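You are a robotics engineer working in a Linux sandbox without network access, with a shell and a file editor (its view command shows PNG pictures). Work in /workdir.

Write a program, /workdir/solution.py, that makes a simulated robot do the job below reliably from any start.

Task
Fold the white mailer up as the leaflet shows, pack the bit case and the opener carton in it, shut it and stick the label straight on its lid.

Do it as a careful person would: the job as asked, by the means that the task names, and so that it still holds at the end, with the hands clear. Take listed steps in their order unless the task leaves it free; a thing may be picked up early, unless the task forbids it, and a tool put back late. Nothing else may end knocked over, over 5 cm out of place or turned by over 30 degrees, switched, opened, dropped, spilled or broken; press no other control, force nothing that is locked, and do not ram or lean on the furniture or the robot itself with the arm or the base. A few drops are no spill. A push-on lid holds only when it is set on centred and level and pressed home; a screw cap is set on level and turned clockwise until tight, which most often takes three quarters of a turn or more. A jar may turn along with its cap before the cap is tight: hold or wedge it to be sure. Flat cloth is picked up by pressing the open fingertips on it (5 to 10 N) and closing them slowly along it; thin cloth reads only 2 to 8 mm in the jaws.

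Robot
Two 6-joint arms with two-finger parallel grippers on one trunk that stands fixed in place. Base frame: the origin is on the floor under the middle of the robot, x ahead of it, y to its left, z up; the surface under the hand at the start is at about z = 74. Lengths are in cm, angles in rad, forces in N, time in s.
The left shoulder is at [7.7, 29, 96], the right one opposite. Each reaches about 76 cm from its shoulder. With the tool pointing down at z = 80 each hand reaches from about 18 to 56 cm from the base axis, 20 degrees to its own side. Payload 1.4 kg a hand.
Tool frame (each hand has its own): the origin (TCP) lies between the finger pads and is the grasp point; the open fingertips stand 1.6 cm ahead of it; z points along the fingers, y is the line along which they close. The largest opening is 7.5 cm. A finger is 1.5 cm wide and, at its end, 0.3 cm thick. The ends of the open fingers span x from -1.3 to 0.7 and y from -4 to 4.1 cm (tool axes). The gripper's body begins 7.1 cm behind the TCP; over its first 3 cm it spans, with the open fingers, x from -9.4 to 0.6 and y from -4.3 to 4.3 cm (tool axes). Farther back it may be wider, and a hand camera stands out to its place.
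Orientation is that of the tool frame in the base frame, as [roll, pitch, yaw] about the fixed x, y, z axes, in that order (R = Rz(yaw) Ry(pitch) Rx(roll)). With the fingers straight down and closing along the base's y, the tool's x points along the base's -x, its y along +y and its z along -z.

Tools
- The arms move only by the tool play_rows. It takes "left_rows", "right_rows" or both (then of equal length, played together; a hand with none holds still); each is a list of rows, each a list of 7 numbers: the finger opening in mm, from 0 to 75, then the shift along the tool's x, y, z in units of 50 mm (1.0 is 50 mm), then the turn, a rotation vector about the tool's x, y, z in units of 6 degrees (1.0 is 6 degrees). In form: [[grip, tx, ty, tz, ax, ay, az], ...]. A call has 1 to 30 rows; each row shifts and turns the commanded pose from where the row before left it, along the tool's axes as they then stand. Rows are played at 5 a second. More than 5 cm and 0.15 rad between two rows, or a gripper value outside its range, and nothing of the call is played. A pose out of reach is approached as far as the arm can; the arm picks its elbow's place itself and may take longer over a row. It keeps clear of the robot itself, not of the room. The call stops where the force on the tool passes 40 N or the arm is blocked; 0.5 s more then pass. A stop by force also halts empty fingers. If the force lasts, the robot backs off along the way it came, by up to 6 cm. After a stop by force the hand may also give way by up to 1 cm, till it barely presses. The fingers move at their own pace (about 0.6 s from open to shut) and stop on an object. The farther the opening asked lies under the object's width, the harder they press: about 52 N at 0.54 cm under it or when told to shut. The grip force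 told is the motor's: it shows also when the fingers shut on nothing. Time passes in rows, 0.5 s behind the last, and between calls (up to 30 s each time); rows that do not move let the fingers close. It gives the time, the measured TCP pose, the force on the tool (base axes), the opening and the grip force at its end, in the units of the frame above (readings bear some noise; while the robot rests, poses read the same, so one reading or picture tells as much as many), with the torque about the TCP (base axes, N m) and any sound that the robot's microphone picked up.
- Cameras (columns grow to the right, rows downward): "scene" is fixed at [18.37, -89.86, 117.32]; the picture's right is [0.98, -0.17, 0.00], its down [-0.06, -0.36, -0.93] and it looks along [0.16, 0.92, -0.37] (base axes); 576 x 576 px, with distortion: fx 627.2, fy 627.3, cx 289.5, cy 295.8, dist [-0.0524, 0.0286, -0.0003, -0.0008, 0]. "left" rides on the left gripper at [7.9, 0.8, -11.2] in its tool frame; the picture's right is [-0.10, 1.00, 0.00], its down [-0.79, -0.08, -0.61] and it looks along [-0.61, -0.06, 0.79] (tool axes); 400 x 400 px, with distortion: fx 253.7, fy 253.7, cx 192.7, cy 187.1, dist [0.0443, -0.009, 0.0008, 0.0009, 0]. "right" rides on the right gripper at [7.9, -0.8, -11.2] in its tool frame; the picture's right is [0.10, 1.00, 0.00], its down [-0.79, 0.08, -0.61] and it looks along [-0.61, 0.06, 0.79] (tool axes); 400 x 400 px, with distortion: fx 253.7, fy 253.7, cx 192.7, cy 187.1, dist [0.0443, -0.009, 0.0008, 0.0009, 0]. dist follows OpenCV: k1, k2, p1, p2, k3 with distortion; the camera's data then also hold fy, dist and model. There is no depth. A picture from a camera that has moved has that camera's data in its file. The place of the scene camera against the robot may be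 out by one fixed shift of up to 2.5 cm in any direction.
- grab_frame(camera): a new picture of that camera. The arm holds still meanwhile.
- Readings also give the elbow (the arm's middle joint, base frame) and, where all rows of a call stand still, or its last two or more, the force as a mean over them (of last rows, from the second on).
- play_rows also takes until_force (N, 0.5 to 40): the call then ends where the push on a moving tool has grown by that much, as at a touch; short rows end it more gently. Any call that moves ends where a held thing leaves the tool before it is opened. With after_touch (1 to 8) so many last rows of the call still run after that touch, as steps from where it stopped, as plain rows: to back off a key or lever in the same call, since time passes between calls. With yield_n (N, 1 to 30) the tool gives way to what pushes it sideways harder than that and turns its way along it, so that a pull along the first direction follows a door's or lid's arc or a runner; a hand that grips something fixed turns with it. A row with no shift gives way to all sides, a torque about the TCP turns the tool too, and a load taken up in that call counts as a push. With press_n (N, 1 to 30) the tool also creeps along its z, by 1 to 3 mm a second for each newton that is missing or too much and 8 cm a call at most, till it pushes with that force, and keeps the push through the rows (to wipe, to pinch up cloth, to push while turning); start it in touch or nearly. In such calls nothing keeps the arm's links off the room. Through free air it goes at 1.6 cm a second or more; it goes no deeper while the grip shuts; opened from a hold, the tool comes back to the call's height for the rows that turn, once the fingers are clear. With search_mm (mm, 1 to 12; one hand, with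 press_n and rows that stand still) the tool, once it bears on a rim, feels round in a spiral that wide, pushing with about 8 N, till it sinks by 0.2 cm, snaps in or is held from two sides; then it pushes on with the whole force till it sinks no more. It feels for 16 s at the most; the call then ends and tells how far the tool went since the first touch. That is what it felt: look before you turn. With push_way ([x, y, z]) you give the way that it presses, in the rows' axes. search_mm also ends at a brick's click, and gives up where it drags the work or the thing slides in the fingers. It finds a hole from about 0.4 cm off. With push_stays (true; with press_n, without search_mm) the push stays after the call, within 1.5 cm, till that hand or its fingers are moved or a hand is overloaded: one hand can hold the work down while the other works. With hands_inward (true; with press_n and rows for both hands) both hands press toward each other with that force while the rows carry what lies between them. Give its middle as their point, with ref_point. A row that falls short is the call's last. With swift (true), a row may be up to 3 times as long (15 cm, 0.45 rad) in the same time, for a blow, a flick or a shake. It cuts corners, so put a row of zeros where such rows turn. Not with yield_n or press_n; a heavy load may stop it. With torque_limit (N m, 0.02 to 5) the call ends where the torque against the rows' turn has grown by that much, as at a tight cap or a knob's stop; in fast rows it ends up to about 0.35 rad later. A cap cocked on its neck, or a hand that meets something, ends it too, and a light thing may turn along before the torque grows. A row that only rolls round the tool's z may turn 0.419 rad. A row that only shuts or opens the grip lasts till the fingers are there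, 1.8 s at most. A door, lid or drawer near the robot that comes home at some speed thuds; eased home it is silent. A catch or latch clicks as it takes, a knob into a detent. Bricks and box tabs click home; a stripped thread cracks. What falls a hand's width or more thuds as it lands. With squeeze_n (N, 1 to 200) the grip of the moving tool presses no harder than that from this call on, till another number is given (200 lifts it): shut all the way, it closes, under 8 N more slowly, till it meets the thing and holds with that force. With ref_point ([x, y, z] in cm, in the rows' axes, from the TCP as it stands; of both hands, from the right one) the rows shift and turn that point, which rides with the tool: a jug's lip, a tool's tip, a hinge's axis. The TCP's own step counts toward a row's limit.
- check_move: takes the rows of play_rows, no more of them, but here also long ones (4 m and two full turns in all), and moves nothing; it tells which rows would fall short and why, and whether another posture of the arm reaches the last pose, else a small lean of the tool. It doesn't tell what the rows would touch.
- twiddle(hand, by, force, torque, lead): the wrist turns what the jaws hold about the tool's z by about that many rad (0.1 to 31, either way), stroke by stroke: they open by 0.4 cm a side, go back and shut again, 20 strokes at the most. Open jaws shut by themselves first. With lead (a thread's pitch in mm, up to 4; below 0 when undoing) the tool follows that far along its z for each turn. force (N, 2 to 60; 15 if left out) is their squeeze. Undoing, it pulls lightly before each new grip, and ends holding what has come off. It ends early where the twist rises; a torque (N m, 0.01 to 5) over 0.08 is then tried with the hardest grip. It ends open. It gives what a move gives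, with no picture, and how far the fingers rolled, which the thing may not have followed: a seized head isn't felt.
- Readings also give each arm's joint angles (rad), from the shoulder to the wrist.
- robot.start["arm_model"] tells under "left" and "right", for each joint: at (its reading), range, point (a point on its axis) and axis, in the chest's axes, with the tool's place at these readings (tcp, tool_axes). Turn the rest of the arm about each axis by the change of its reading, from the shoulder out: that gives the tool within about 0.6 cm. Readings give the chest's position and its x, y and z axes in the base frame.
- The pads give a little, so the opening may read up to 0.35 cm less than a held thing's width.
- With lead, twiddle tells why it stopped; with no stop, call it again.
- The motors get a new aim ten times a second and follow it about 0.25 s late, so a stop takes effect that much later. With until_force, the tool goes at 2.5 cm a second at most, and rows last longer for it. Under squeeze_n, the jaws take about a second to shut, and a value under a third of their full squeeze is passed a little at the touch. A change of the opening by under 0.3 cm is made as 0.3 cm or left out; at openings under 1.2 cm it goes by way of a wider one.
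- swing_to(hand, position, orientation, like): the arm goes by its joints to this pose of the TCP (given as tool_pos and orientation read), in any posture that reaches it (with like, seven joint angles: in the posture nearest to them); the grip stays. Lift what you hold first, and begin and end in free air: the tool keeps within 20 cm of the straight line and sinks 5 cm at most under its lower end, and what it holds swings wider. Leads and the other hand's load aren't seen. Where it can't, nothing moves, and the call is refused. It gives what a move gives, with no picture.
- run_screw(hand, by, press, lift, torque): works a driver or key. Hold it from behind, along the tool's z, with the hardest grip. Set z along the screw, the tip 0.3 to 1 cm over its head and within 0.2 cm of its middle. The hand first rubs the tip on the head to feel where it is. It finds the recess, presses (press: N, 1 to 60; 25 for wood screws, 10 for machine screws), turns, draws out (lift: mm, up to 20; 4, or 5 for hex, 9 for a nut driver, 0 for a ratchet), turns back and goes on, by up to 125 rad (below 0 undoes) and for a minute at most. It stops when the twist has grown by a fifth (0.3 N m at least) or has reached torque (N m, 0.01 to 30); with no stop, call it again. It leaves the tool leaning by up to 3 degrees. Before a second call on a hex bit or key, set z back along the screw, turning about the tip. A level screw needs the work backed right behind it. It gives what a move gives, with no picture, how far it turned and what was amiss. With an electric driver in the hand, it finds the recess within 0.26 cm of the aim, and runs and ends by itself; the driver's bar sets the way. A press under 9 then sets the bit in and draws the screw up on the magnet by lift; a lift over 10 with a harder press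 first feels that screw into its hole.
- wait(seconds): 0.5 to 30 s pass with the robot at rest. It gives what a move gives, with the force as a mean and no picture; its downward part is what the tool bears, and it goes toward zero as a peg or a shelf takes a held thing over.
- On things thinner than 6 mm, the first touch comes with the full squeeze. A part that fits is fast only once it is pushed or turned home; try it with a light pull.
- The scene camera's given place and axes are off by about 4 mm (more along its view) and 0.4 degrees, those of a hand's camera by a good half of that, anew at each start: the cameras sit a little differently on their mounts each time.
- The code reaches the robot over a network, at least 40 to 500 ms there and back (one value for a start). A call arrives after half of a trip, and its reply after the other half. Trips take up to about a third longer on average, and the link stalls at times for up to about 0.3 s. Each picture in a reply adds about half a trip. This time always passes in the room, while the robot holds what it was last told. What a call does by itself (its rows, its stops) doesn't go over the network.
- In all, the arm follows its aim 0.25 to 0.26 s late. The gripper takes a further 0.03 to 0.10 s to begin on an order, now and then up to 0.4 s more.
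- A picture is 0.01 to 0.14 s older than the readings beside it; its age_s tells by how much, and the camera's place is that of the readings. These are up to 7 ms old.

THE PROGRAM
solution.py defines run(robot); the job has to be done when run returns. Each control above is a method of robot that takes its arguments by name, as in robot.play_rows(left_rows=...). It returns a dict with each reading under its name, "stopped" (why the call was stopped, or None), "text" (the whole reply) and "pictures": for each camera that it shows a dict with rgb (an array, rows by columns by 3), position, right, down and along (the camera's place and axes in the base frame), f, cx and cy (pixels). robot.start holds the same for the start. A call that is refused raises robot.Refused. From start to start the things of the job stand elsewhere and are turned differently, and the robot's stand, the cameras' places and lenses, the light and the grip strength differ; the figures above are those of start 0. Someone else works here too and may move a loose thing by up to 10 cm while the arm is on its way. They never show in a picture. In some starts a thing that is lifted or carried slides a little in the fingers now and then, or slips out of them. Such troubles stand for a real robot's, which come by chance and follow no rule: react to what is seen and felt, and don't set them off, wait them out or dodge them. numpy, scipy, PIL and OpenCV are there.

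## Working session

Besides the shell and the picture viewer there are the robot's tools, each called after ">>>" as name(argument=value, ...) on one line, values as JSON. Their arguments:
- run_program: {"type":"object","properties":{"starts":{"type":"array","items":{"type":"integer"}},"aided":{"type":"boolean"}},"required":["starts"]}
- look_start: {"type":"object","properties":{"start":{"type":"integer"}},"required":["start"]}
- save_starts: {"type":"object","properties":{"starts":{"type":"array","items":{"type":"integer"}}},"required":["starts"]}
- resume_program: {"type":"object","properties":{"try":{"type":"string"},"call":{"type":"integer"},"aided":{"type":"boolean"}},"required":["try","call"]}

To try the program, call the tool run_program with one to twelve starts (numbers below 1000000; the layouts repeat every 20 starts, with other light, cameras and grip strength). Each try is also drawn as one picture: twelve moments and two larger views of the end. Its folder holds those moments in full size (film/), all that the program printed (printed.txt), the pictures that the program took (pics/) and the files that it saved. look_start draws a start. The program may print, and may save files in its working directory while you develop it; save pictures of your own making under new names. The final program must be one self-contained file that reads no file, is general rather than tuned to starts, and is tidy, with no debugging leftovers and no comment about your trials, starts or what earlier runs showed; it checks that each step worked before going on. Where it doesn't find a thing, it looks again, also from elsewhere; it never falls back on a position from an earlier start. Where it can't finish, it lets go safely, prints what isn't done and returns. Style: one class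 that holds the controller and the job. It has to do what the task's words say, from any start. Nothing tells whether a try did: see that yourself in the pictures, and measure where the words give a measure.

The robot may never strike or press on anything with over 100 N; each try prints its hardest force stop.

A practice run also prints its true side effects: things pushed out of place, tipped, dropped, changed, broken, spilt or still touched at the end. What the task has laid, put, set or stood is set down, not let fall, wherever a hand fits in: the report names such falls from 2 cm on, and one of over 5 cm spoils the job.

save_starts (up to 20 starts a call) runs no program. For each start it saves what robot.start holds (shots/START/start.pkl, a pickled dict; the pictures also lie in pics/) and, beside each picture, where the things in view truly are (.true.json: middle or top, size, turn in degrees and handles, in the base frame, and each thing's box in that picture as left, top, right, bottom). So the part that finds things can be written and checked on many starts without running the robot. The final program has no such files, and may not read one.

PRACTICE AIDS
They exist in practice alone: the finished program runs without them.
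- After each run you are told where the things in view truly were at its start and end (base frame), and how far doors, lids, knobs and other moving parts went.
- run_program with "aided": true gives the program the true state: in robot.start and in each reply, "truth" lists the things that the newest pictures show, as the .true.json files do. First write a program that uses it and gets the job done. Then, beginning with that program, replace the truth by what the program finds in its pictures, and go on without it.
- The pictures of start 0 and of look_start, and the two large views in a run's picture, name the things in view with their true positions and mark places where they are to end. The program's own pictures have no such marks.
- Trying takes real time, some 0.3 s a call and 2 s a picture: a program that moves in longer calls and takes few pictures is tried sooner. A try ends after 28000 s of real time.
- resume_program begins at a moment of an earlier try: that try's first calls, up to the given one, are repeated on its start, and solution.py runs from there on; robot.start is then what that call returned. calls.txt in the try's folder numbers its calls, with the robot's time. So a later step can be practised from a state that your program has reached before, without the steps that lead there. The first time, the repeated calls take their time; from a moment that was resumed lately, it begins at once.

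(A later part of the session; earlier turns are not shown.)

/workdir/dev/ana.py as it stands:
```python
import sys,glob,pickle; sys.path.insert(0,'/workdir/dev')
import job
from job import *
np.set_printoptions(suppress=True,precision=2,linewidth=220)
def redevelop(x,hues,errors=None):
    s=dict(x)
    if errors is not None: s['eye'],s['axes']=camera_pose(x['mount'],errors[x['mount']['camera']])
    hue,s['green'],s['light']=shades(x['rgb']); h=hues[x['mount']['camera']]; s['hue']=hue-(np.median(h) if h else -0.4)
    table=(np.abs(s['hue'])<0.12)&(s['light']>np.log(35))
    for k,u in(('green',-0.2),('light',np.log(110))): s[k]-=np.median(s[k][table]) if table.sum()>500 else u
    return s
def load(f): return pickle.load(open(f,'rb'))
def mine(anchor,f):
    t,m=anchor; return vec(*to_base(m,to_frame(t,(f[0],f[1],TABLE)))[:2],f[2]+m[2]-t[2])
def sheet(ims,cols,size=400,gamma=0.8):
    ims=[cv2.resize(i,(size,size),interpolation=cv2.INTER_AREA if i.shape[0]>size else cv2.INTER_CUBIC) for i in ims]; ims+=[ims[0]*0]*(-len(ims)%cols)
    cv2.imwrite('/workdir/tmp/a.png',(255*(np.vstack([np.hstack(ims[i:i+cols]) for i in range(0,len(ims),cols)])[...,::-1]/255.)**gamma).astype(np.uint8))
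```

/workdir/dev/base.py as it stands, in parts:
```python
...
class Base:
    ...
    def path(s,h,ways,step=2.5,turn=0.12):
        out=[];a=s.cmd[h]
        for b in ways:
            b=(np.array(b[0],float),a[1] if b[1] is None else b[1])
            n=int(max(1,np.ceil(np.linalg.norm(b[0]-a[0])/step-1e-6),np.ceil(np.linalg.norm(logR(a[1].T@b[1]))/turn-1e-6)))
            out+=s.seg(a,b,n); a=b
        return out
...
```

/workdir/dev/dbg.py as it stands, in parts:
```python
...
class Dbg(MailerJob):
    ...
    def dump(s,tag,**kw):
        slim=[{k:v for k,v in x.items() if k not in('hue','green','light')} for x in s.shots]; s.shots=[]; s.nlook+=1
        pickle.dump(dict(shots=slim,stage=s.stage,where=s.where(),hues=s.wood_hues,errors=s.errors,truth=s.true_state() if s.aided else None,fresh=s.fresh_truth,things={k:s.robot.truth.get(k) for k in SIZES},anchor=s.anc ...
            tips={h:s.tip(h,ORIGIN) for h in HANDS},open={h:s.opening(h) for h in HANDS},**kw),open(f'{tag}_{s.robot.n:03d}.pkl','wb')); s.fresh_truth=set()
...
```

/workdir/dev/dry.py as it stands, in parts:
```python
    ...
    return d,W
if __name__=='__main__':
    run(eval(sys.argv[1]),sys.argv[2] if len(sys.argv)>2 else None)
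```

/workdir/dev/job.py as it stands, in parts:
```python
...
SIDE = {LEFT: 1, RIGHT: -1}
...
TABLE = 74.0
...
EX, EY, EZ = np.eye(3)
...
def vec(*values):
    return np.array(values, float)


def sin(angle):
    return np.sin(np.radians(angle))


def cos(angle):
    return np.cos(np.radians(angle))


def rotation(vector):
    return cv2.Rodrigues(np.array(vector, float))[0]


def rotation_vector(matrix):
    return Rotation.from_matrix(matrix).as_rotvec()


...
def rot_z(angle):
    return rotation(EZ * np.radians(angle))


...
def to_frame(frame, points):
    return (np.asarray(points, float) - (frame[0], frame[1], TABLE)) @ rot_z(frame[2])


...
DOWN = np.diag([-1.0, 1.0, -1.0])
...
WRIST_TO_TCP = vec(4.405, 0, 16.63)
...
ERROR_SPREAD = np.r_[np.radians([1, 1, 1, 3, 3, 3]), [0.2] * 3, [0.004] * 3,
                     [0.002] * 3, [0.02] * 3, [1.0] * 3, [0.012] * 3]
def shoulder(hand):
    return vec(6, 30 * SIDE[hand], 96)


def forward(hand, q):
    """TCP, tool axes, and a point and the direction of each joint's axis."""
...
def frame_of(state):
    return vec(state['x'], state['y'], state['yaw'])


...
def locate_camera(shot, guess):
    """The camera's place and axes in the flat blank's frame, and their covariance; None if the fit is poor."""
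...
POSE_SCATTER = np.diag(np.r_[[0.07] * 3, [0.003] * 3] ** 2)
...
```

>>> run_program(starts=[4,6,12,15,31], aided=true)

```text
start 4: the program ran to its end; ended at 110 s after 111 calls; force stops 0; side effects: none; picture: runs/098_start4/film.png
truly, at the start (base frame, cm): white mailer middle [34.7, 0.9, 74.1], turned -105.0 degrees; bit case middle [33.6, 46.7, 74.9], turned 90.0 degrees; white mailer inside top [35.1, 0.8, 74.3], turned -105.0 degrees; opener carton middle [45.9, 47.5, 74.9], turned 102.0 degrees; label middle [46.3, -30.7, 81.5], turned -61.0 degrees; white mailer front wall middle [26.5, 3.1, 74.1], turned to 0.0 degrees (shut 90.0, open 0.0); white mailer right front ear middle [23.6, -7.9, 74.1], turned to -0.0 degrees (shut 90.0, open 0.0); white mailer right outer wall middle [31.5, -11.1, 74.1], turned to -0.0 degrees (shut 90.0, open 0.0); white mailer right wall top middle [30.6, -14.5, 74.1], turned to 0.0 degrees (shut 90.0, open 0.0); white mailer right inner wall middle [29.7, -17.8, 74.1], turned to 0.0 degrees (shut 90.0, open 0.0); white mailer right back ear middle [39.9, -12.2, 74.1], turned to 0.0 degrees (shut 90.0, open 0.0); white mailer back wall middle [43.0, -1.3, 74.1], turned to -0.0 degrees (shut 90.0, open 0.0); white mailer left front ear middle [29.5, 14.1, 74.1], turned to -0.0 degrees (shut 90.0, open 0.0); white mailer left outer wall middle [38.0, 13.0, 74.1], turned to -0.0 degrees (shut 90.0, open 0.0); white mailer left inner wall middle [39.8, 19.7, 74.1], turned to 0.0 degrees (shut 90.0, open 0.0); white mailer left wall top middle [38.9, 16.4, 74.1], turned to 0.0 degrees (shut 90.0, open 0.0)
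truly, at the end (base frame, cm): white mailer middle [34.7, 0.9, 74.1], turned -105.0 degrees; bit case middle [33.6, 46.7, 74.9], turned 90.0 degrees; white mailer inside top [35.1, 0.8, 74.3], turned -105.0 degrees; opener carton middle [45.9, 47.5, 74.9], turned 102.0 degrees; label middle [46.3, -30.7, 81.5], turned -61.0 degrees; white mailer right inner wall middle [29.7, -17.8, 74.1], turned to 0.0 degrees (shut 90.0, open 0.0); white mailer left front ear middle [29.5, 14.1, 74.1], turned to -0.0 degrees (shut 90.0, open 0.0); white mailer right wall top middle [30.6, -14.5, 74.1], turned to 0.0 degrees (shut 90.0, open 0.0); white mailer right outer wall middle [31.5, -11.1, 74.1], turned to -0.0 degrees (shut 90.0, open 0.0); white mailer right front ear middle [23.6, -7.9, 74.1], turned to -0.0 degrees (shut 90.0, open 0.0); white mailer left outer wall middle [38.0, 13.0, 74.1], turned to -0.0 degrees (shut 90.0, open 0.0); white mailer left wall top middle [38.9, 16.4, 74.1], turned to 0.0 degrees (shut 90.0, open 0.0); white mailer left inner wall middle [39.8, 19.7, 74.1], turned to 0.0 degrees (shut 90.0, open 0.0); white mailer front wall middle [26.5, 3.1, 74.1], turned to 0.0 degrees (shut 90.0, open 0.0); white mailer right back ear middle [39.9, -12.2, 74.1], turned to 0.0 degrees (shut 90.0, open 0.0); white mailer left back ear middle [45.8, 9.7, 74.1], turned to 0.0 degrees (shut 90.0, open 0.0)
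truly, parts that move: white mailer front wall turns from 90 (shut) to 0 (open) degrees: 0 at the start, 0 to 0 on the way, 0 at the end; white mailer right front ear turns from 90 (shut) to 0 (open) degrees: -0 at the start, -0 to -0 on the way, -0 at the end; white mailer right outer wall turns from 90 (shut) to 0 (open) degrees: -0 at the start, -0 to -0 on the way, -0 at the end; white mailer right wall top turns from 90 (shut) to 0 (open) degrees: 0 at the start, 0 to 0 on the way, 0 at the end; white mailer right inner wall turns from 90 (shut) to 0 (open) degrees: 0 at the start, 0 to 0 on the way, 0 at the end; white mailer right back ear turns from 90 (shut) to 0 (open) degrees: 0 at the start, 0 to 0 on the way, 0 at the end; white mailer back wall turns from 90 (shut) to 0 (open) degrees: -0 at the start, -0 to -0 on the way, -0 at the end; white mailer left front ear turns from 90 (shut) to 0 (open) degrees: -0 at the start, -0 to -0 on the way, -0 at the end

start 6: the program ran to its end; ended at 107 s after 111 calls; force stops 0; side effects: none; picture: runs/098_start6/film.png
truly, at the start (base frame, cm): white mailer middle [41.3, 2.1, 74.1], turned -99.0 degrees; bit case middle [46.6, 39.4, 74.9], turned 10.0 degrees; white mailer inside top [41.7, 2.0, 74.3], turned -99.0 degrees; opener carton middle [61.0, 43.5, 74.9], turned -23.0 degrees; label middle [52.9, -28.0, 81.5], turned -86.0 degrees; white mailer right front ear middle [31.3, -7.9, 74.1], turned to -0.0 degrees (shut 90.0, open 0.0); white mailer front wall middle [32.9, 3.3, 74.1], turned to 0.0 degrees (shut 90.0, open 0.0); white mailer right outer wall middle [39.4, -10.3, 74.1], turned to -0.0 degrees (shut 90.0, open 0.0); white mailer right wall top middle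 [38.9, -13.7, 74.1], turned to 0.0 degrees (shut 90.0, open 0.0); white mailer right inner wall middle [38.4, -17.1, 74.1], turned to 0.0 degrees (shut 90.0, open 0.0); white mailer right back ear middle [47.9, -10.4, 74.1], turned to 0.0 degrees (shut 90.0, open 0.0); white mailer left front ear middle [34.7, 14.6, 74.1], turned to -0.0 degrees (shut 90.0, open 0.0); white mailer back wall middle [49.8, 0.8, 74.1], turned to -0.0 degrees (shut 90.0, open 0.0); white mailer left outer wall middle [43.2, 14.4, 74.1], turned to -0.0 degrees (shut 90.0, open 0.0); white mailer left wall top middle [43.7, 17.9, 74.1], turned to 0.0 degrees (shut 90.0, open 0.0); white mailer right lid wing middle [56.5, -10.9, 74.1], turned to 0.0 degrees (shut 90.0, open 0.0)
truly, at the end (base frame, cm): white mailer middle [41.3, 2.1, 74.1], turned -99.0 degrees; bit case middle [46.6, 39.4, 74.9], turned 10.0 degrees; white mailer inside top [41.7, 2.0, 74.3], turned -99.0 degrees; opener carton middle [61.0, 43.5, 74.9], turned -23.0 degrees; label middle [52.9, -28.0, 81.5], turned -86.0 degrees; white mailer left front ear middle [34.7, 14.6, 74.1], turned to -0.0 degrees (shut 90.0, open 0.0); white mailer right front ear middle [31.3, -7.9, 74.1], turned to -0.0 degrees (shut 90.0, open 0.0); white mailer right inner wall middle [38.4, -17.1, 74.1], turned to 0.0 degrees (shut 90.0, open 0.0); white mailer right wall top middle [38.9, -13.7, 74.1], turned to 0.0 degrees (shut 90.0, open 0.0); white mailer right outer wall middle [39.4, -10.3, 74.1], turned to -0.0 degrees (shut 90.0, open 0.0); white mailer front wall middle [32.9, 3.3, 74.1], turned to 0.0 degrees (shut 90.0, open 0.0); white mailer left outer wall middle [43.2, 14.4, 74.1], turned to -0.0 degrees (shut 90.0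, open 0.0); white mailer left wall top middle [43.7, 17.9, 74.1], turned to 0.0 degrees (shut 90.0, open 0.0); white mailer left inner wall middle [44.2, 21.3, 74.1], turned to 0.0 degrees (shut 90.0, open 0.0); white mailer right back ear middle [47.9, -10.4, 74.1], turned to 0.0 degrees (shut 90.0, open 0.0); white mailer left back ear middle [51.3, 12.1, 74.1], turned to 0.0 degrees (shut 90.0, open 0.0)
truly, parts that move: white mailer right front ear turns from 90 (shut) to 0 (open) degrees: -0 at the start, -0 to -0 on the way, -0 at the end; white mailer front wall turns from 90 (shut) to 0 (open) degrees: 0 at the start, 0 to 0 on the way, 0 at the end; white mailer right outer wall turns from 90 (shut) to 0 (open) degrees: -0 at the start, -0 to -0 on the way, -0 at the end; white mailer right wall top turns from 90 (shut) to 0 (open) degrees: 0 at the start, 0 to 0 on the way, 0 at the end; white mailer right inner wall turns from 90 (shut) to 0 (open) degrees: 0 at the start, 0 to 0 on the way, 0 at the end; white mailer right back ear turns from 90 (shut) to 0 (open) degrees: 0 at the start, 0 to 0 on the way, 0 at the end; white mailer left front ear turns from 90 (shut) to 0 (open) degrees: -0 at the start, -0 to -0 on the way, -0 at the end; white mailer back wall turns from 90 (shut) to 0 (open) degrees: -0 at the start, -0 to -0 on the way, -0 at the end

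start 12: the program ran to its end; ended at 119 s after 111 calls; force stops 0; side effects: none; picture: runs/098_start12/film.png
truly, at the start (base frame, cm): white mailer middle [38.8, 7.4, 74.1], turned -66.0 degrees; bit case middle [44.0, 38.2, 74.9], turned -105.0 degrees; white mailer inside top [39.2, 7.6, 74.3], turned -66.0 degrees; opener carton middle [55.4, 41.9, 74.9], turned 43.0 degrees; label middle [48.9, -24.9, 81.5], turned -109.0 degrees; white mailer front wall middle [31.1, 3.9, 74.1], turned to 0.0 degrees (shut 90.0, open 0.0); white mailer right front ear middle [35.9, -6.4, 74.1], turned to -0.0 degrees (shut 90.0, open 0.0); white mailer left front ear middle [26.5, 14.3, 74.1], turned to -0.0 degrees (shut 90.0, open 0.0); white mailer right outer wall middle [44.0, -4.0, 74.1], turned to -0.0 degrees (shut 90.0, open 0.0); white mailer right wall top middle [45.4, -7.2, 74.1], turned to 0.0 degrees (shut 90.0, open 0.0); white mailer right inner wall middle [46.8, -10.3, 74.1], turned to 0.0 degrees (shut 90.0, open 0.0); white mailer left outer wall middle [33.7, 18.8, 74.1], turned to -0.0 degrees (shut 90.0, open 0.0); white mailer back wall middle [46.7, 10.9, 74.1], turned to -0.0 degrees (shut 90.0, open 0.0); white mailer right back ear middle [51.2, 0.5, 74.1], turned to 0.0 degrees (shut 90.0, open 0.0); white mailer left wall top middle [32.3, 22.0, 74.1], turned to 0.0 degrees (shut 90.0, open 0.0); white mailer left inner wall middle [30.8, 25.1, 74.1], turned to 0.0 degrees (shut 90.0, open 0.0)
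truly, at the end (base frame, cm): white mailer middle [38.8, 7.4, 74.1], turned -66.0 degrees; bit case middle [44.0, 38.2, 74.9], turned -105.0 degrees; white mailer inside top [39.2, 7.6, 74.3], turned -66.0 degrees; opener carton middle [55.4, 41.9, 74.9], turned 43.0 degrees; label middle [48.9, -24.9, 81.5], turned -109.0 degrees; white mailer left front ear middle [26.5, 14.3, 74.1], turned to -0.0 degrees (shut 90.0, open 0.0); white mailer left wall top middle [32.3, 22.0, 74.1], turned to 0.0 degrees (shut 90.0, open 0.0); white mailer left outer wall middle [33.7, 18.8, 74.1], turned to -0.0 degrees (shut 90.0, open 0.0); white mailer left inner wall middle [30.8, 25.1, 74.1], turned to 0.0 degrees (shut 90.0, open 0.0); white mailer front wall middle [31.1, 3.9, 74.1], turned to 0.0 degrees (shut 90.0, open 0.0); white mailer right front ear middle [35.9, -6.4, 74.1], turned to -0.0 degrees (shut 90.0, open 0.0); white mailer left back ear middle [41.8, 21.2, 74.1], turned to 0.0 degrees (shut 90.0, open 0.0); white mailer back wall middle [46.7, 10.9, 74.1], turned to -0.0 degrees (shut 90.0, open 0.0); white mailer right wall top middle [45.4, -7.2, 74.1], turned to 0.0 degrees (shut 90.0, open 0.0); white mailer right inner wall middle [46.8, -10.3, 74.1], turned to 0.0 degrees (shut 90.0, open 0.0); white mailer right outer wall middle [44.0, -4.0, 74.1], turned to -0.0 degrees (shut 90.0, open 0.0)
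truly, parts that move: white mailer front wall turns from 90 (shut) to 0 (open) degrees: 0 at the start, 0 to 0 on the way, 0 at the end; white mailer right front ear turns from 90 (shut) to 0 (open) degrees: -0 at the start, -0 to -0 on the way, -0 at the end; white mailer left front ear turns from 90 (shut) to 0 (open) degrees: -0 at the start, -0 to -0 on the way, -0 at the end; white mailer right outer wall turns from 90 (shut) to 0 (open) degrees: -0 at the start, -0 to -0 on the way, -0 at the end; white mailer right wall top turns from 90 (shut) to 0 (open) degrees: 0 at the start, 0 to 0 on the way, 0 at the end; white mailer right inner wall turns from 90 (shut) to 0 (open) degrees: 0 at the start, 0 to 0 on the way, 0 at the end; white mailer left outer wall turns from 90 (shut) to 0 (open) degrees: -0 at the start, -0 to -0 on the way, -0 at the end; white mailer back wall turns from 90 (shut) to 0 (open) degrees: -0 at the start, -0 to -0 on the way, -0 at the end

start 15: the program ran to its end; ended at 137 s after 111 calls; force stops 0; side effects: none; picture: runs/098_start15/film.png
truly, at the start (base frame, cm): white mailer middle [42.8, -1.0, 74.1], turned -81.0 degrees; bit case middle [43.3, 35.4, 74.9], turned -88.0 degrees; white mailer inside top [43.2, -0.9, 74.3], turned -81.0 degrees; opener carton middle [55.3, 29.2, 74.9], turned 121.0 degrees; label middle [47.6, -40.4, 81.5], turned -59.0 degrees; white mailer right front ear middle [36.2, -13.4, 74.1], turned to -0.0 degrees (shut 90.0, open 0.0); white mailer front wall middle [34.4, -2.2, 74.1], turned to 0.0 degrees (shut 90.0, open 0.0); white mailer right outer wall middle [44.7, -13.3, 74.1], turned to -0.0 degrees (shut 90.0, open 0.0); white mailer right wall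 top middle [45.2, -16.8, 74.1], turned to 0.0 degrees (shut 90.0, open 0.0); white mailer left front ear middle [32.8, 9.1, 74.1], turned to -0.0 degrees (shut 90.0, open 0.0); white mailer right inner wall middle [45.7, -20.2, 74.1], turned to 0.0 degrees (shut 90.0, open 0.0); white mailer left wall top middle [40.4, 14.9, 74.1], turned to 0.0 degrees (shut 90.0, open 0.0); white mailer left outer wall middle [41.0, 11.4, 74.1], turned to -0.0 degrees (shut 90.0, open 0.0); white mailer left inner wall middle [39.9, 18.2, 74.1], turned to 0.0 degrees (shut 90.0, open 0.0); white mailer right back ear middle [52.8, -11.0, 74.1], turned to 0.0 degrees (shut 90.0, open 0.0); white mailer left back ear middle [49.4, 11.5, 74.1], turned to 0.0 degrees (shut 90.0, open 0.0)
truly, at the end (base frame, cm): white mailer middle [42.8, -1.0, 74.1], turned -81.0 degrees; bit case middle [43.3, 35.4, 74.9], turned -88.0 degrees; white mailer inside top [43.2, -0.9, 74.3], turned -81.0 degrees; opener carton middle [55.3, 29.2, 74.9], turned 121.0 degrees; label middle [47.6, -40.4, 81.5], turned -59.0 degrees; white mailer left front ear middle [32.8, 9.1, 74.1], turned to -0.0 degrees (shut 90.0, open 0.0); white mailer right front ear middle [36.2, -13.4, 74.1], turned to -0.0 degrees (shut 90.0, open 0.0); white mailer left inner wall middle [39.9, 18.2, 74.1], turned to 0.0 degrees (shut 90.0, open 0.0); white mailer left wall top middle [40.4, 14.9, 74.1], turned to 0.0 degrees (shut 90.0, open 0.0); white mailer left outer wall middle [41.0, 11.4, 74.1], turned to -0.0 degrees (shut 90.0, open 0.0); white mailer front wall middle [34.4, -2.2, 74.1], turned to 0.0 degrees (shut 90.0, open 0.0); white mailer right outer wall middle [44.7, -13.3, 74.1], turned to -0.0 degrees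 (shut 90.0, open 0.0); white mailer right wall top middle [45.2, -16.8, 74.1], turned to 0.0 degrees (shut 90.0, open 0.0); white mailer right inner wall middle [45.7, -20.2, 74.1], turned to 0.0 degrees (shut 90.0, open 0.0); white mailer left back ear middle [49.4, 11.5, 74.1], turned to 0.0 degrees (shut 90.0, open 0.0); white mailer right back ear middle [52.8, -11.0, 74.1], turned to 0.0 degrees (shut 90.0, open 0.0)
truly, parts that move: white mailer right front ear turns from 90 (shut) to 0 (open) degrees: -0 at the start, -0 to -0 on the way, -0 at the end; white mailer front wall turns from 90 (shut) to 0 (open) degrees: 0 at the start, 0 to 0 on the way, 0 at the end; white mailer right outer wall turns from 90 (shut) to 0 (open) degrees: -0 at the start, -0 to -0 on the way, -0 at the end; white mailer right wall top turns from 90 (shut) to 0 (open) degrees: 0 at the start, 0 to 0 on the way, 0 at the end; white mailer left front ear turns from 90 (shut) to 0 (open) degrees: -0 at the start, -0 to -0 on the way, -0 at the end; white mailer right inner wall turns from 90 (shut) to 0 (open) degrees: 0 at the start, 0 to 0 on the way, 0 at the end; white mailer left wall top turns from 90 (shut) to 0 (open) degrees: 0 at the start, 0 to 0 on the way, 0 at the end; white mailer left outer wall turns from 90 (shut) to 0 (open) degrees: -0 at the start, -0 to -0 on the way, -0 at the end

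start 31: the program ran to its end; ended at 83 s after 111 calls; force stops 0; side effects: none; picture: runs/098_start31/film.png
truly, at the start (base frame, cm): white mailer middle [37.8, 2.6, 74.1], turned -87.0 degrees; bit case middle [37.4, 34.9, 74.9], turned -164.0 degrees; white mailer inside top [38.2, 2.7, 74.3], turned -87.0 degrees; opener carton middle [54.1, 35.6, 74.9], turned -175.0 degrees; label middle [50.2, -30.5, 81.5], turned -74.0 degrees; white mailer right front ear middle [29.9, -9.1, 74.1], turned to -0.0 degrees (shut 90.0, open 0.0); white mailer right outer wall middle [38.3, -9.8, 74.1], turned to -0.0 degrees (shut 90.0, open 0.0); white mailer right wall top middle [38.5, -13.3, 74.1], turned to 0.0 degrees (shut 90.0, open 0.0); white mailer right inner wall middle [38.7, -16.7, 74.1], turned to 0.0 degrees (shut 90.0, open 0.0); white mailer front wall middle [29.3, 2.2, 74.1], turned to 0.0 degrees (shut 90.0, open 0.0); white mailer left front ear middle [28.8, 13.6, 74.1], turned to -0.0 degrees (shut 90.0, open 0.0); white mailer left outer wall middle [37.2, 15.1, 74.1], turned to -0.0 degrees (shut 90.0, open 0.0); white mailer right back ear middle [46.7, -8.3, 74.1], turned to 0.0 degrees (shut 90.0, open 0.0); white mailer left wall top middle [37.0, 18.6, 74.1], turned to 0.0 degrees (shut 90.0, open 0.0); white mailer left inner wall middle [36.9, 22.0, 74.1], turned to 0.0 degrees (shut 90.0, open 0.0); white mailer back wall middle [46.3, 3.0, 74.1], turned to -0.0 degrees (shut 90.0, open 0.0)
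truly, at the end (base frame, cm): white mailer middle [37.8, 2.6, 74.1], turned -87.0 degrees; bit case middle [37.4, 34.9, 74.9], turned -164.0 degrees; white mailer inside top [38.2, 2.7, 74.3], turned -87.0 degrees; opener carton middle [54.1, 35.6, 74.9], turned -175.0 degrees; label middle [50.2, -30.5, 81.5], turned -74.0 degrees; white mailer left front ear middle [28.8, 13.6, 74.1], turned to -0.0 degrees (shut 90.0, open 0.0); white mailer right front ear middle [29.9, -9.1, 74.1], turned to -0.0 degrees (shut 90.0, open 0.0); white mailer left wall top middle [37.0, 18.6, 74.1], turned to 0.0 degrees (shut 90.0, open 0.0); white mailer left outer wall middle [37.2, 15.1, 74.1], turned to -0.0 degrees (shut 90.0, open 0.0); white mailer left inner wall middle [36.9, 22.0, 74.1], turned to 0.0 degrees (shut 90.0, open 0.0); white mailer right inner wall middle [38.7, -16.7, 74.1], turned to 0.0 degrees (shut 90.0, open 0.0); white mailer right wall top middle [38.5, -13.3, 74.1], turned to 0.0 degrees (shut 90.0, open 0.0); white mailer right outer wall middle [38.3, -9.8, 74.1], turned to -0.0 degrees (shut 90.0, open 0.0); white mailer front wall middle [29.3, 2.2, 74.1], turned to 0.0 degrees (shut 90.0, open 0.0); white mailer left back ear middle [45.6, 14.4, 74.1], turned to 0.0 degrees (shut 90.0, open 0.0); white mailer right back ear middle [46.7, -8.3, 74.1], turned to 0.0 degrees (shut 90.0, open 0.0)
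truly, parts that move: white mailer right front ear turns from 90 (shut) to 0 (open) degrees: -0 at the start, -0 to -0 on the way, -0 at the end; white mailer right outer wall turns from 90 (shut) to 0 (open) degrees: -0 at the start, -0 to -0 on the way, -0 at the end; white mailer right wall top turns from 90 (shut) to 0 (open) degrees: 0 at the start, 0 to 0 on the way, 0 at the end; white mailer right inner wall turns from 90 (shut) to 0 (open) degrees: 0 at the start, 0 to 0 on the way, 0 at the end; white mailer front wall turns from 90 (shut) to 0 (open) degrees: 0 at the start, 0 to 0 on the way, 0 at the end; white mailer left front ear turns from 90 (shut) to 0 (open) degrees: -0 at the start, -0 to -0 on the way, -0 at the end; white mailer left outer wall turns from 90 (shut) to 0 (open) degrees: -0 at the start, -0 to -0 on the way, -0 at the end; white mailer right back ear turns from 90 (shut) to 0 (open) degrees: 0 at the start, 0 to 0 on the way, 0 at the end
```

```bash
cd /workdir; grep -h '!!' runs/098*/log.txt | cut -c1-400 | head -5; cd tmp; cat > mk_sight.py <<'E'
import sys; sys.path.insert(0,'/workdir/dev')
from ana import *
out={}
for R in sorted(glob.glob('/workdir/runs/098*')):
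    d=load(glob.glob(R+'/cal_*')[0]); t=d['truth']; fr=frame_of(t); S=[]; tr=load(R+'/trace.pkl')
    for i,x in enumerate(d['shots']):
        s=redevelop(x,d['hues']); seen=locate_camera(s,d['box']); h=x['mount']['camera']
        if seen and i>1:
            prev=d['shots'][i-2]['mount']['joints']; S.append((dict(x['mount'],prev=prev,force=tr[i//2]['reading'][h+'_contact_force']),seen))
    out[R[-7:]]=(fr,S); print(R,fr,len(S))
pickle.dump(out,open('sight2.pkl','wb'))
E
time python3 mk_sight.py
```

```text
/workdir/runs/098_start12 [38.8  7.4 24.2] 66
/workdir/runs/098_start15 [42.8  -1.    8.71] 66
/workdir/runs/098_start31 [37.8  2.6  2.9] 70
/workdir/runs/098_start4 [ 34.7   0.9 -15. ] 69
/workdir/runs/098_start6 [41.3   2.1  -8.71] 70
real	0m25.574s
user	0m25.586s
sys	0m0.188s
```

```bash
cd /workdir/tmp; cat > ms.py <<'E'
import sys; sys.path.insert(0,'/workdir/dev')
from ana import *
from scipy.optimize import minimize
D=load('sight2.pkl')
def fk(h,q,L):
    side=SIDE[h]; sw=rotation(-side*q[0]*EZ)@rotation(L[8]*EX); up=sw@rotation(q[1]*EY)@rotation(L[9]*EZ+L[10]*EX); lo=up@rotation((q[2]-np.pi/2)*EY)@rotation(L[11]*EZ+L[12]*EX)
    li=lo@rotation((q[3]-np.pi/2)*EY)@rotation(L[13]*EZ); wr=li@rotation(side*(q[4]-np.pi/2)*EX)@rotation(L[14]*EY); ax=wr@rotation(side*q[5]*EZ)@DOWN
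    p=shoulder(h)+(2+L[0])*sw[:,0]+(26.4+L[1])*up[:,2]+lo@(24.5+L[2],L[7],6+L[3])-(7.4+L[4])*li[:,2]+L[5]*wr[:,0]+L[6]*wr[:,1]
    return p+ax@WRIST_TO_TCP,ax
G=dict(zero=6,mt=3,mr=3,sag=6,bt=3,br=3,gain=6,lash=6,dirn=6,fric=6,link=8,tilt=7,s1=12,s2=12,s3=12,cart=9,cubic=6,quad=6)
cuts=np.cumsum(list(G.values())); N=cuts[-1]; Q0=np.radians([10,20,110,30,80,-20])
def pose(m,x):
    P=dict(zip(G,np.split(x,cuts))); q=m['joints']; h=m['camera']; t=m['torques']
    dq=P['zero']+P['sag']*t+P['gain']*(q-Q0)+P['lash']*np.tanh(t/0.03)+P['dirn']*np.sign(q-m['prev'])+P['fric']*m['jt']+P['quad']*(q-Q0)**2+P['cubic']*(q-Q0)**3
    for k,n in((1,'s1'),(2,'s2'),(3,'s3')): dq=dq+P[n][:6]*np.sin(k*q)+P[n][6:]*np.cos(k*q)
    p,a=fk(h,q+dq,np.r_[P['link'],P['tilt']]); c=vec(35,0,TABLE); Rb=rotation(P['br']); p=Rb@(p-c)+c+P['bt']+P['cart'].reshape(3,3)@(p-c)/30; a=Rb@a
    return p+a@(m['eye']+P['mt']),a@rotation(P['mr'])@m['axes'],p
def prep():
  A={}
  for run,(fr,S) in D.items():
    for h in HANDS:
        T=[(m,s) for m,s in S if m['camera']==h]
        for m,s in T:
            p,a,P,Ax=forward(h,m['joints']); m['jt']=np.cross(Ax,p-P)@np.array(m['force'])/100
        def res(x):
            out=[]
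            for m,s in T:
                e,a,_=pose(m,x); out.append(np.r_[to_frame(fr,e)-s[0],rotation_vector(rot_z(-fr[2])@a@s[1].T)])
            return np.array(out)
        Wh=np.array([np.linalg.inv(np.linalg.cholesky(s[2]+POSE_SCATTER)) for m,s in T]); x=np.zeros(N); sg=np.r_[ERROR_SPREAD]
        for it in range(3):
            r=res(x); n=24 if it<2 else N; J=np.stack([(res(x+1e-5*u)-r)/1e-5 for u in np.eye(N)[:n]],-1)
            if it==2: break
            Jw=(Wh@J).reshape(-1,24); x[:24]-=np.linalg.solve(Jw.T@Jw+np.diag(sg**-2),Jw.T@(Wh@r[...,None]).ravel()+x[:24]/sg**2)
        mis=np.linalg.norm((Wh@r[...,None])[...,0],axis=1); k=mis<12
        print(run,h,np.degrees(x[:6]).round(1),x[18:21],np.degrees(x[21:24]),np.median(mis).round(1),mis.max().round(1))
        A[run,h]=dict(y=(J@x-r)[k],J=J[k],C=np.array([s[2] for m,s in T])[k],T=[t for t,kk in zip(T,k) if kk])
  pickle.dump(A,open('ms.pkl','wb'))
if __name__=='__main__': prep()
E
time python3 ms.py
cat > ms2.py <<'E'
from ms import *
A=load('ms.pkl')
base=dict(zero=np.radians([1,1,1,3,3,3]),mt=.2,mr=.004,sag=np.array([.002]*3+[.02]*3),bt=1.,br=.012,gain=.01,lash=.005,dirn=.002,fric=np.array([.002]*3+[.02]*3),link=.2,tilt=.005,s1=.01,s2=.005,s3=.003,cart=.2,cubic=.005,quad=.005)
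def spreads(sc): return np.concatenate([np.broadcast_to(base[g]*sc.get(g,0)+1e-9,(n,)) for g,n in G.items()])
def white(sc):
    out=[]
    for a in A.values():
        W=np.linalg.inv(np.linalg.cholesky(a['C']*sc['c']**2+np.diag(np.repeat([.07*sc['p'],.003*sc['r']],3)**2)))
        out.append(((W@a['J']).reshape(-1,N),(W@a['y'][...,None]).ravel(),np.log(np.einsum('kii->ki',W)).sum()))
    return out
def evid(sc,sol=False):
    s=spreads(sc); k=s>1e-8; tot=0; X=[]
    for J,y,ld in white(sc):
        Js=J[:,k]*s[k]; H=Js.T@Js+np.eye(k.sum()); b=Js.T@y; z=np.linalg.solve(H,b); tot+=-.5*(y@y-b@z)-.5*np.linalg.slogdet(H)[1]+ld
        x=np.zeros(N); x[k]=z*s[k]; X.append(x)
    return np.array(X) if sol else tot
def tune(sc,keys):
    f=lambda z:-evid({**sc,**dict(zip(keys,np.exp(z)))}); r=minimize(f,np.log([sc.get(k,1) for k in keys]),method='L-BFGS-B',bounds=[(-4,3)]*len(keys),options=dict(maxiter=25,eps=1e-3)); return {**sc,**dict(zip(keys,np.exp(r.x)))},-r.fun
if __name__=='__main__':
    sc=dict.fromkeys(['zero','mt','mr','sag','bt','br','c','p','r'],1.); sc,e0=tune(sc,list(sc)); fm=lambda sc:{k:round(float(v),2) for k,v in sc.items()}; print(e0,fm(sc))
    for rnd in range(3):
        R={g:tune(sc,[g,'p','r']) for g in G if g not in sc}; print({g:round(r[1]-e0) for g,r in R.items()})
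        sc=max(R.values(),key=lambda r:r[1])[0]; sc,e0=tune(sc,list(sc)); print(e0,fm(sc))
    pickle.dump(sc,open('sc.pkl','wb'))
E
OMP_NUM_THREADS=1 timeout 550 python3 ms2.py
```

```text
start12 left [-0.3 -1.2 -0.1  7.  -0.1  0.8] [ 3.04  0.05 -1.01] [ 0.85 -1.49 -0.61] 4.8 58.2
start12 right [-0.1 -0.5  0.2 -1.7  0.2  1.7] [-0.47  0.45 -0.  ] [-0.12 -0.68 -0.25] 1.5 3.6
start15 left [-0.5 -0.   0.7  2.4 -0.5 -1.7] [ 1.44 -0.43 -0.21] [ 0.71 -0.94 -0.03] 1.4 3.4
start15 right [-0.4  0.1  0.2 -2.1 -2.  -3.2] [-0.11  0.16  0.24] [-0.36 -1.05 -0.24] 1.6 3.4
start31 left [ 0.  -0.2  0.3 -1.1  1.  -1.3] [-0.07 -0.71  0.17] [ 0.24 -0.91  0.17] 1.7 3.3
start31 right [-0.4 -0.1  0.2  1.  -1.3 -2. ] [ 0.87  0.15 -0.05] [-0.36 -0.85  0.01] 1.5 2.6
_start4 left [-0.2  0.3  0.2  1.6  0.   1.2] [ 0.96 -0.24  0.21] [ 0.24 -1.18 -0.08] 1.8 24.5
_start4 right [ 0.1  0.2  0.1 -4.3 -1.4 -1.7] [-1.   -0.    0.34] [-0.58 -0.9  -0.21] 1.7 3.4
_start6 left [-0.5 -1.   5.3 -1.2 -0.6 -3.4] [ 1.77 -0.43  1.07] [ 0.39 -0.88 -0.13] 4.0 81.7
_start6 right [-0.5  0.2  0.5  0.7 -1.1 -2.3] [ 0.9   0.65 -0.19] [-0.49 -0.9  -0.15] 2.4 35.1
6422.304438850322 {'zero': 0.6, 'mt': 0.94, 'mr': 0.63, 'sag': 0.53, 'bt': 0.8, 'br': 1.01, 'c': 0.83, 'p': 1.46, 'r': 0.57}
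{'gain': 36, 'lash': 39, 'dirn': 3, 'fric': 1, 'link': 70, 'tilt': 23, 's1': 65, 's2': 51, 's3': 26, 'cart': 128, 'cubic': 93, 'quad': 52}
6551.317393051519 {'zero': 0.62, 'mt': 0.99, 'mr': 0.64, 'sag': 0.51, 'bt': 0.68, 'br': 0.99, 'c': 0.82, 'p': 1.03, 'r': 0.59, 'cart': 0.87}
{'gain': 1, 'lash': 56, 'dirn': 8, 'fric': 0, 'link': 9, 'tilt': 19, 's1': 15, 's2': 31, 's3': 40, 'cubic': 53, 'quad': 42}
6613.173829791152 {'zero': 0.63, 'mt': 0.99, 'mr': 0.63, 'sag': 0.36, 'bt': 0.69, 'br': 0.99, 'c': 0.88, 'p': 0.88, 'r': 0.52, 'cart': 0.87, 'lash': 0.4}
{'gain': 4, 'dirn': 23, 'fric': 3, 'link': 9, 'tilt': 26, 's1': 9, 's2': 16, 's3': 20, 'cubic': 52, 'quad': 21}
6669.831928327672 {'zero': 0.6, 'mt': 0.96, 'mr': 0.63, 'sag': 0.34, 'bt': 0.72, 'br': 0.99, 'c': 0.94, 'p': 0.71, 'r': 0.45, 'cart': 0.71, 'lash': 0.39, 'cubic': 0.71}
real	0m11.729s
user	0m11.891s
sys	0m0.040s
```

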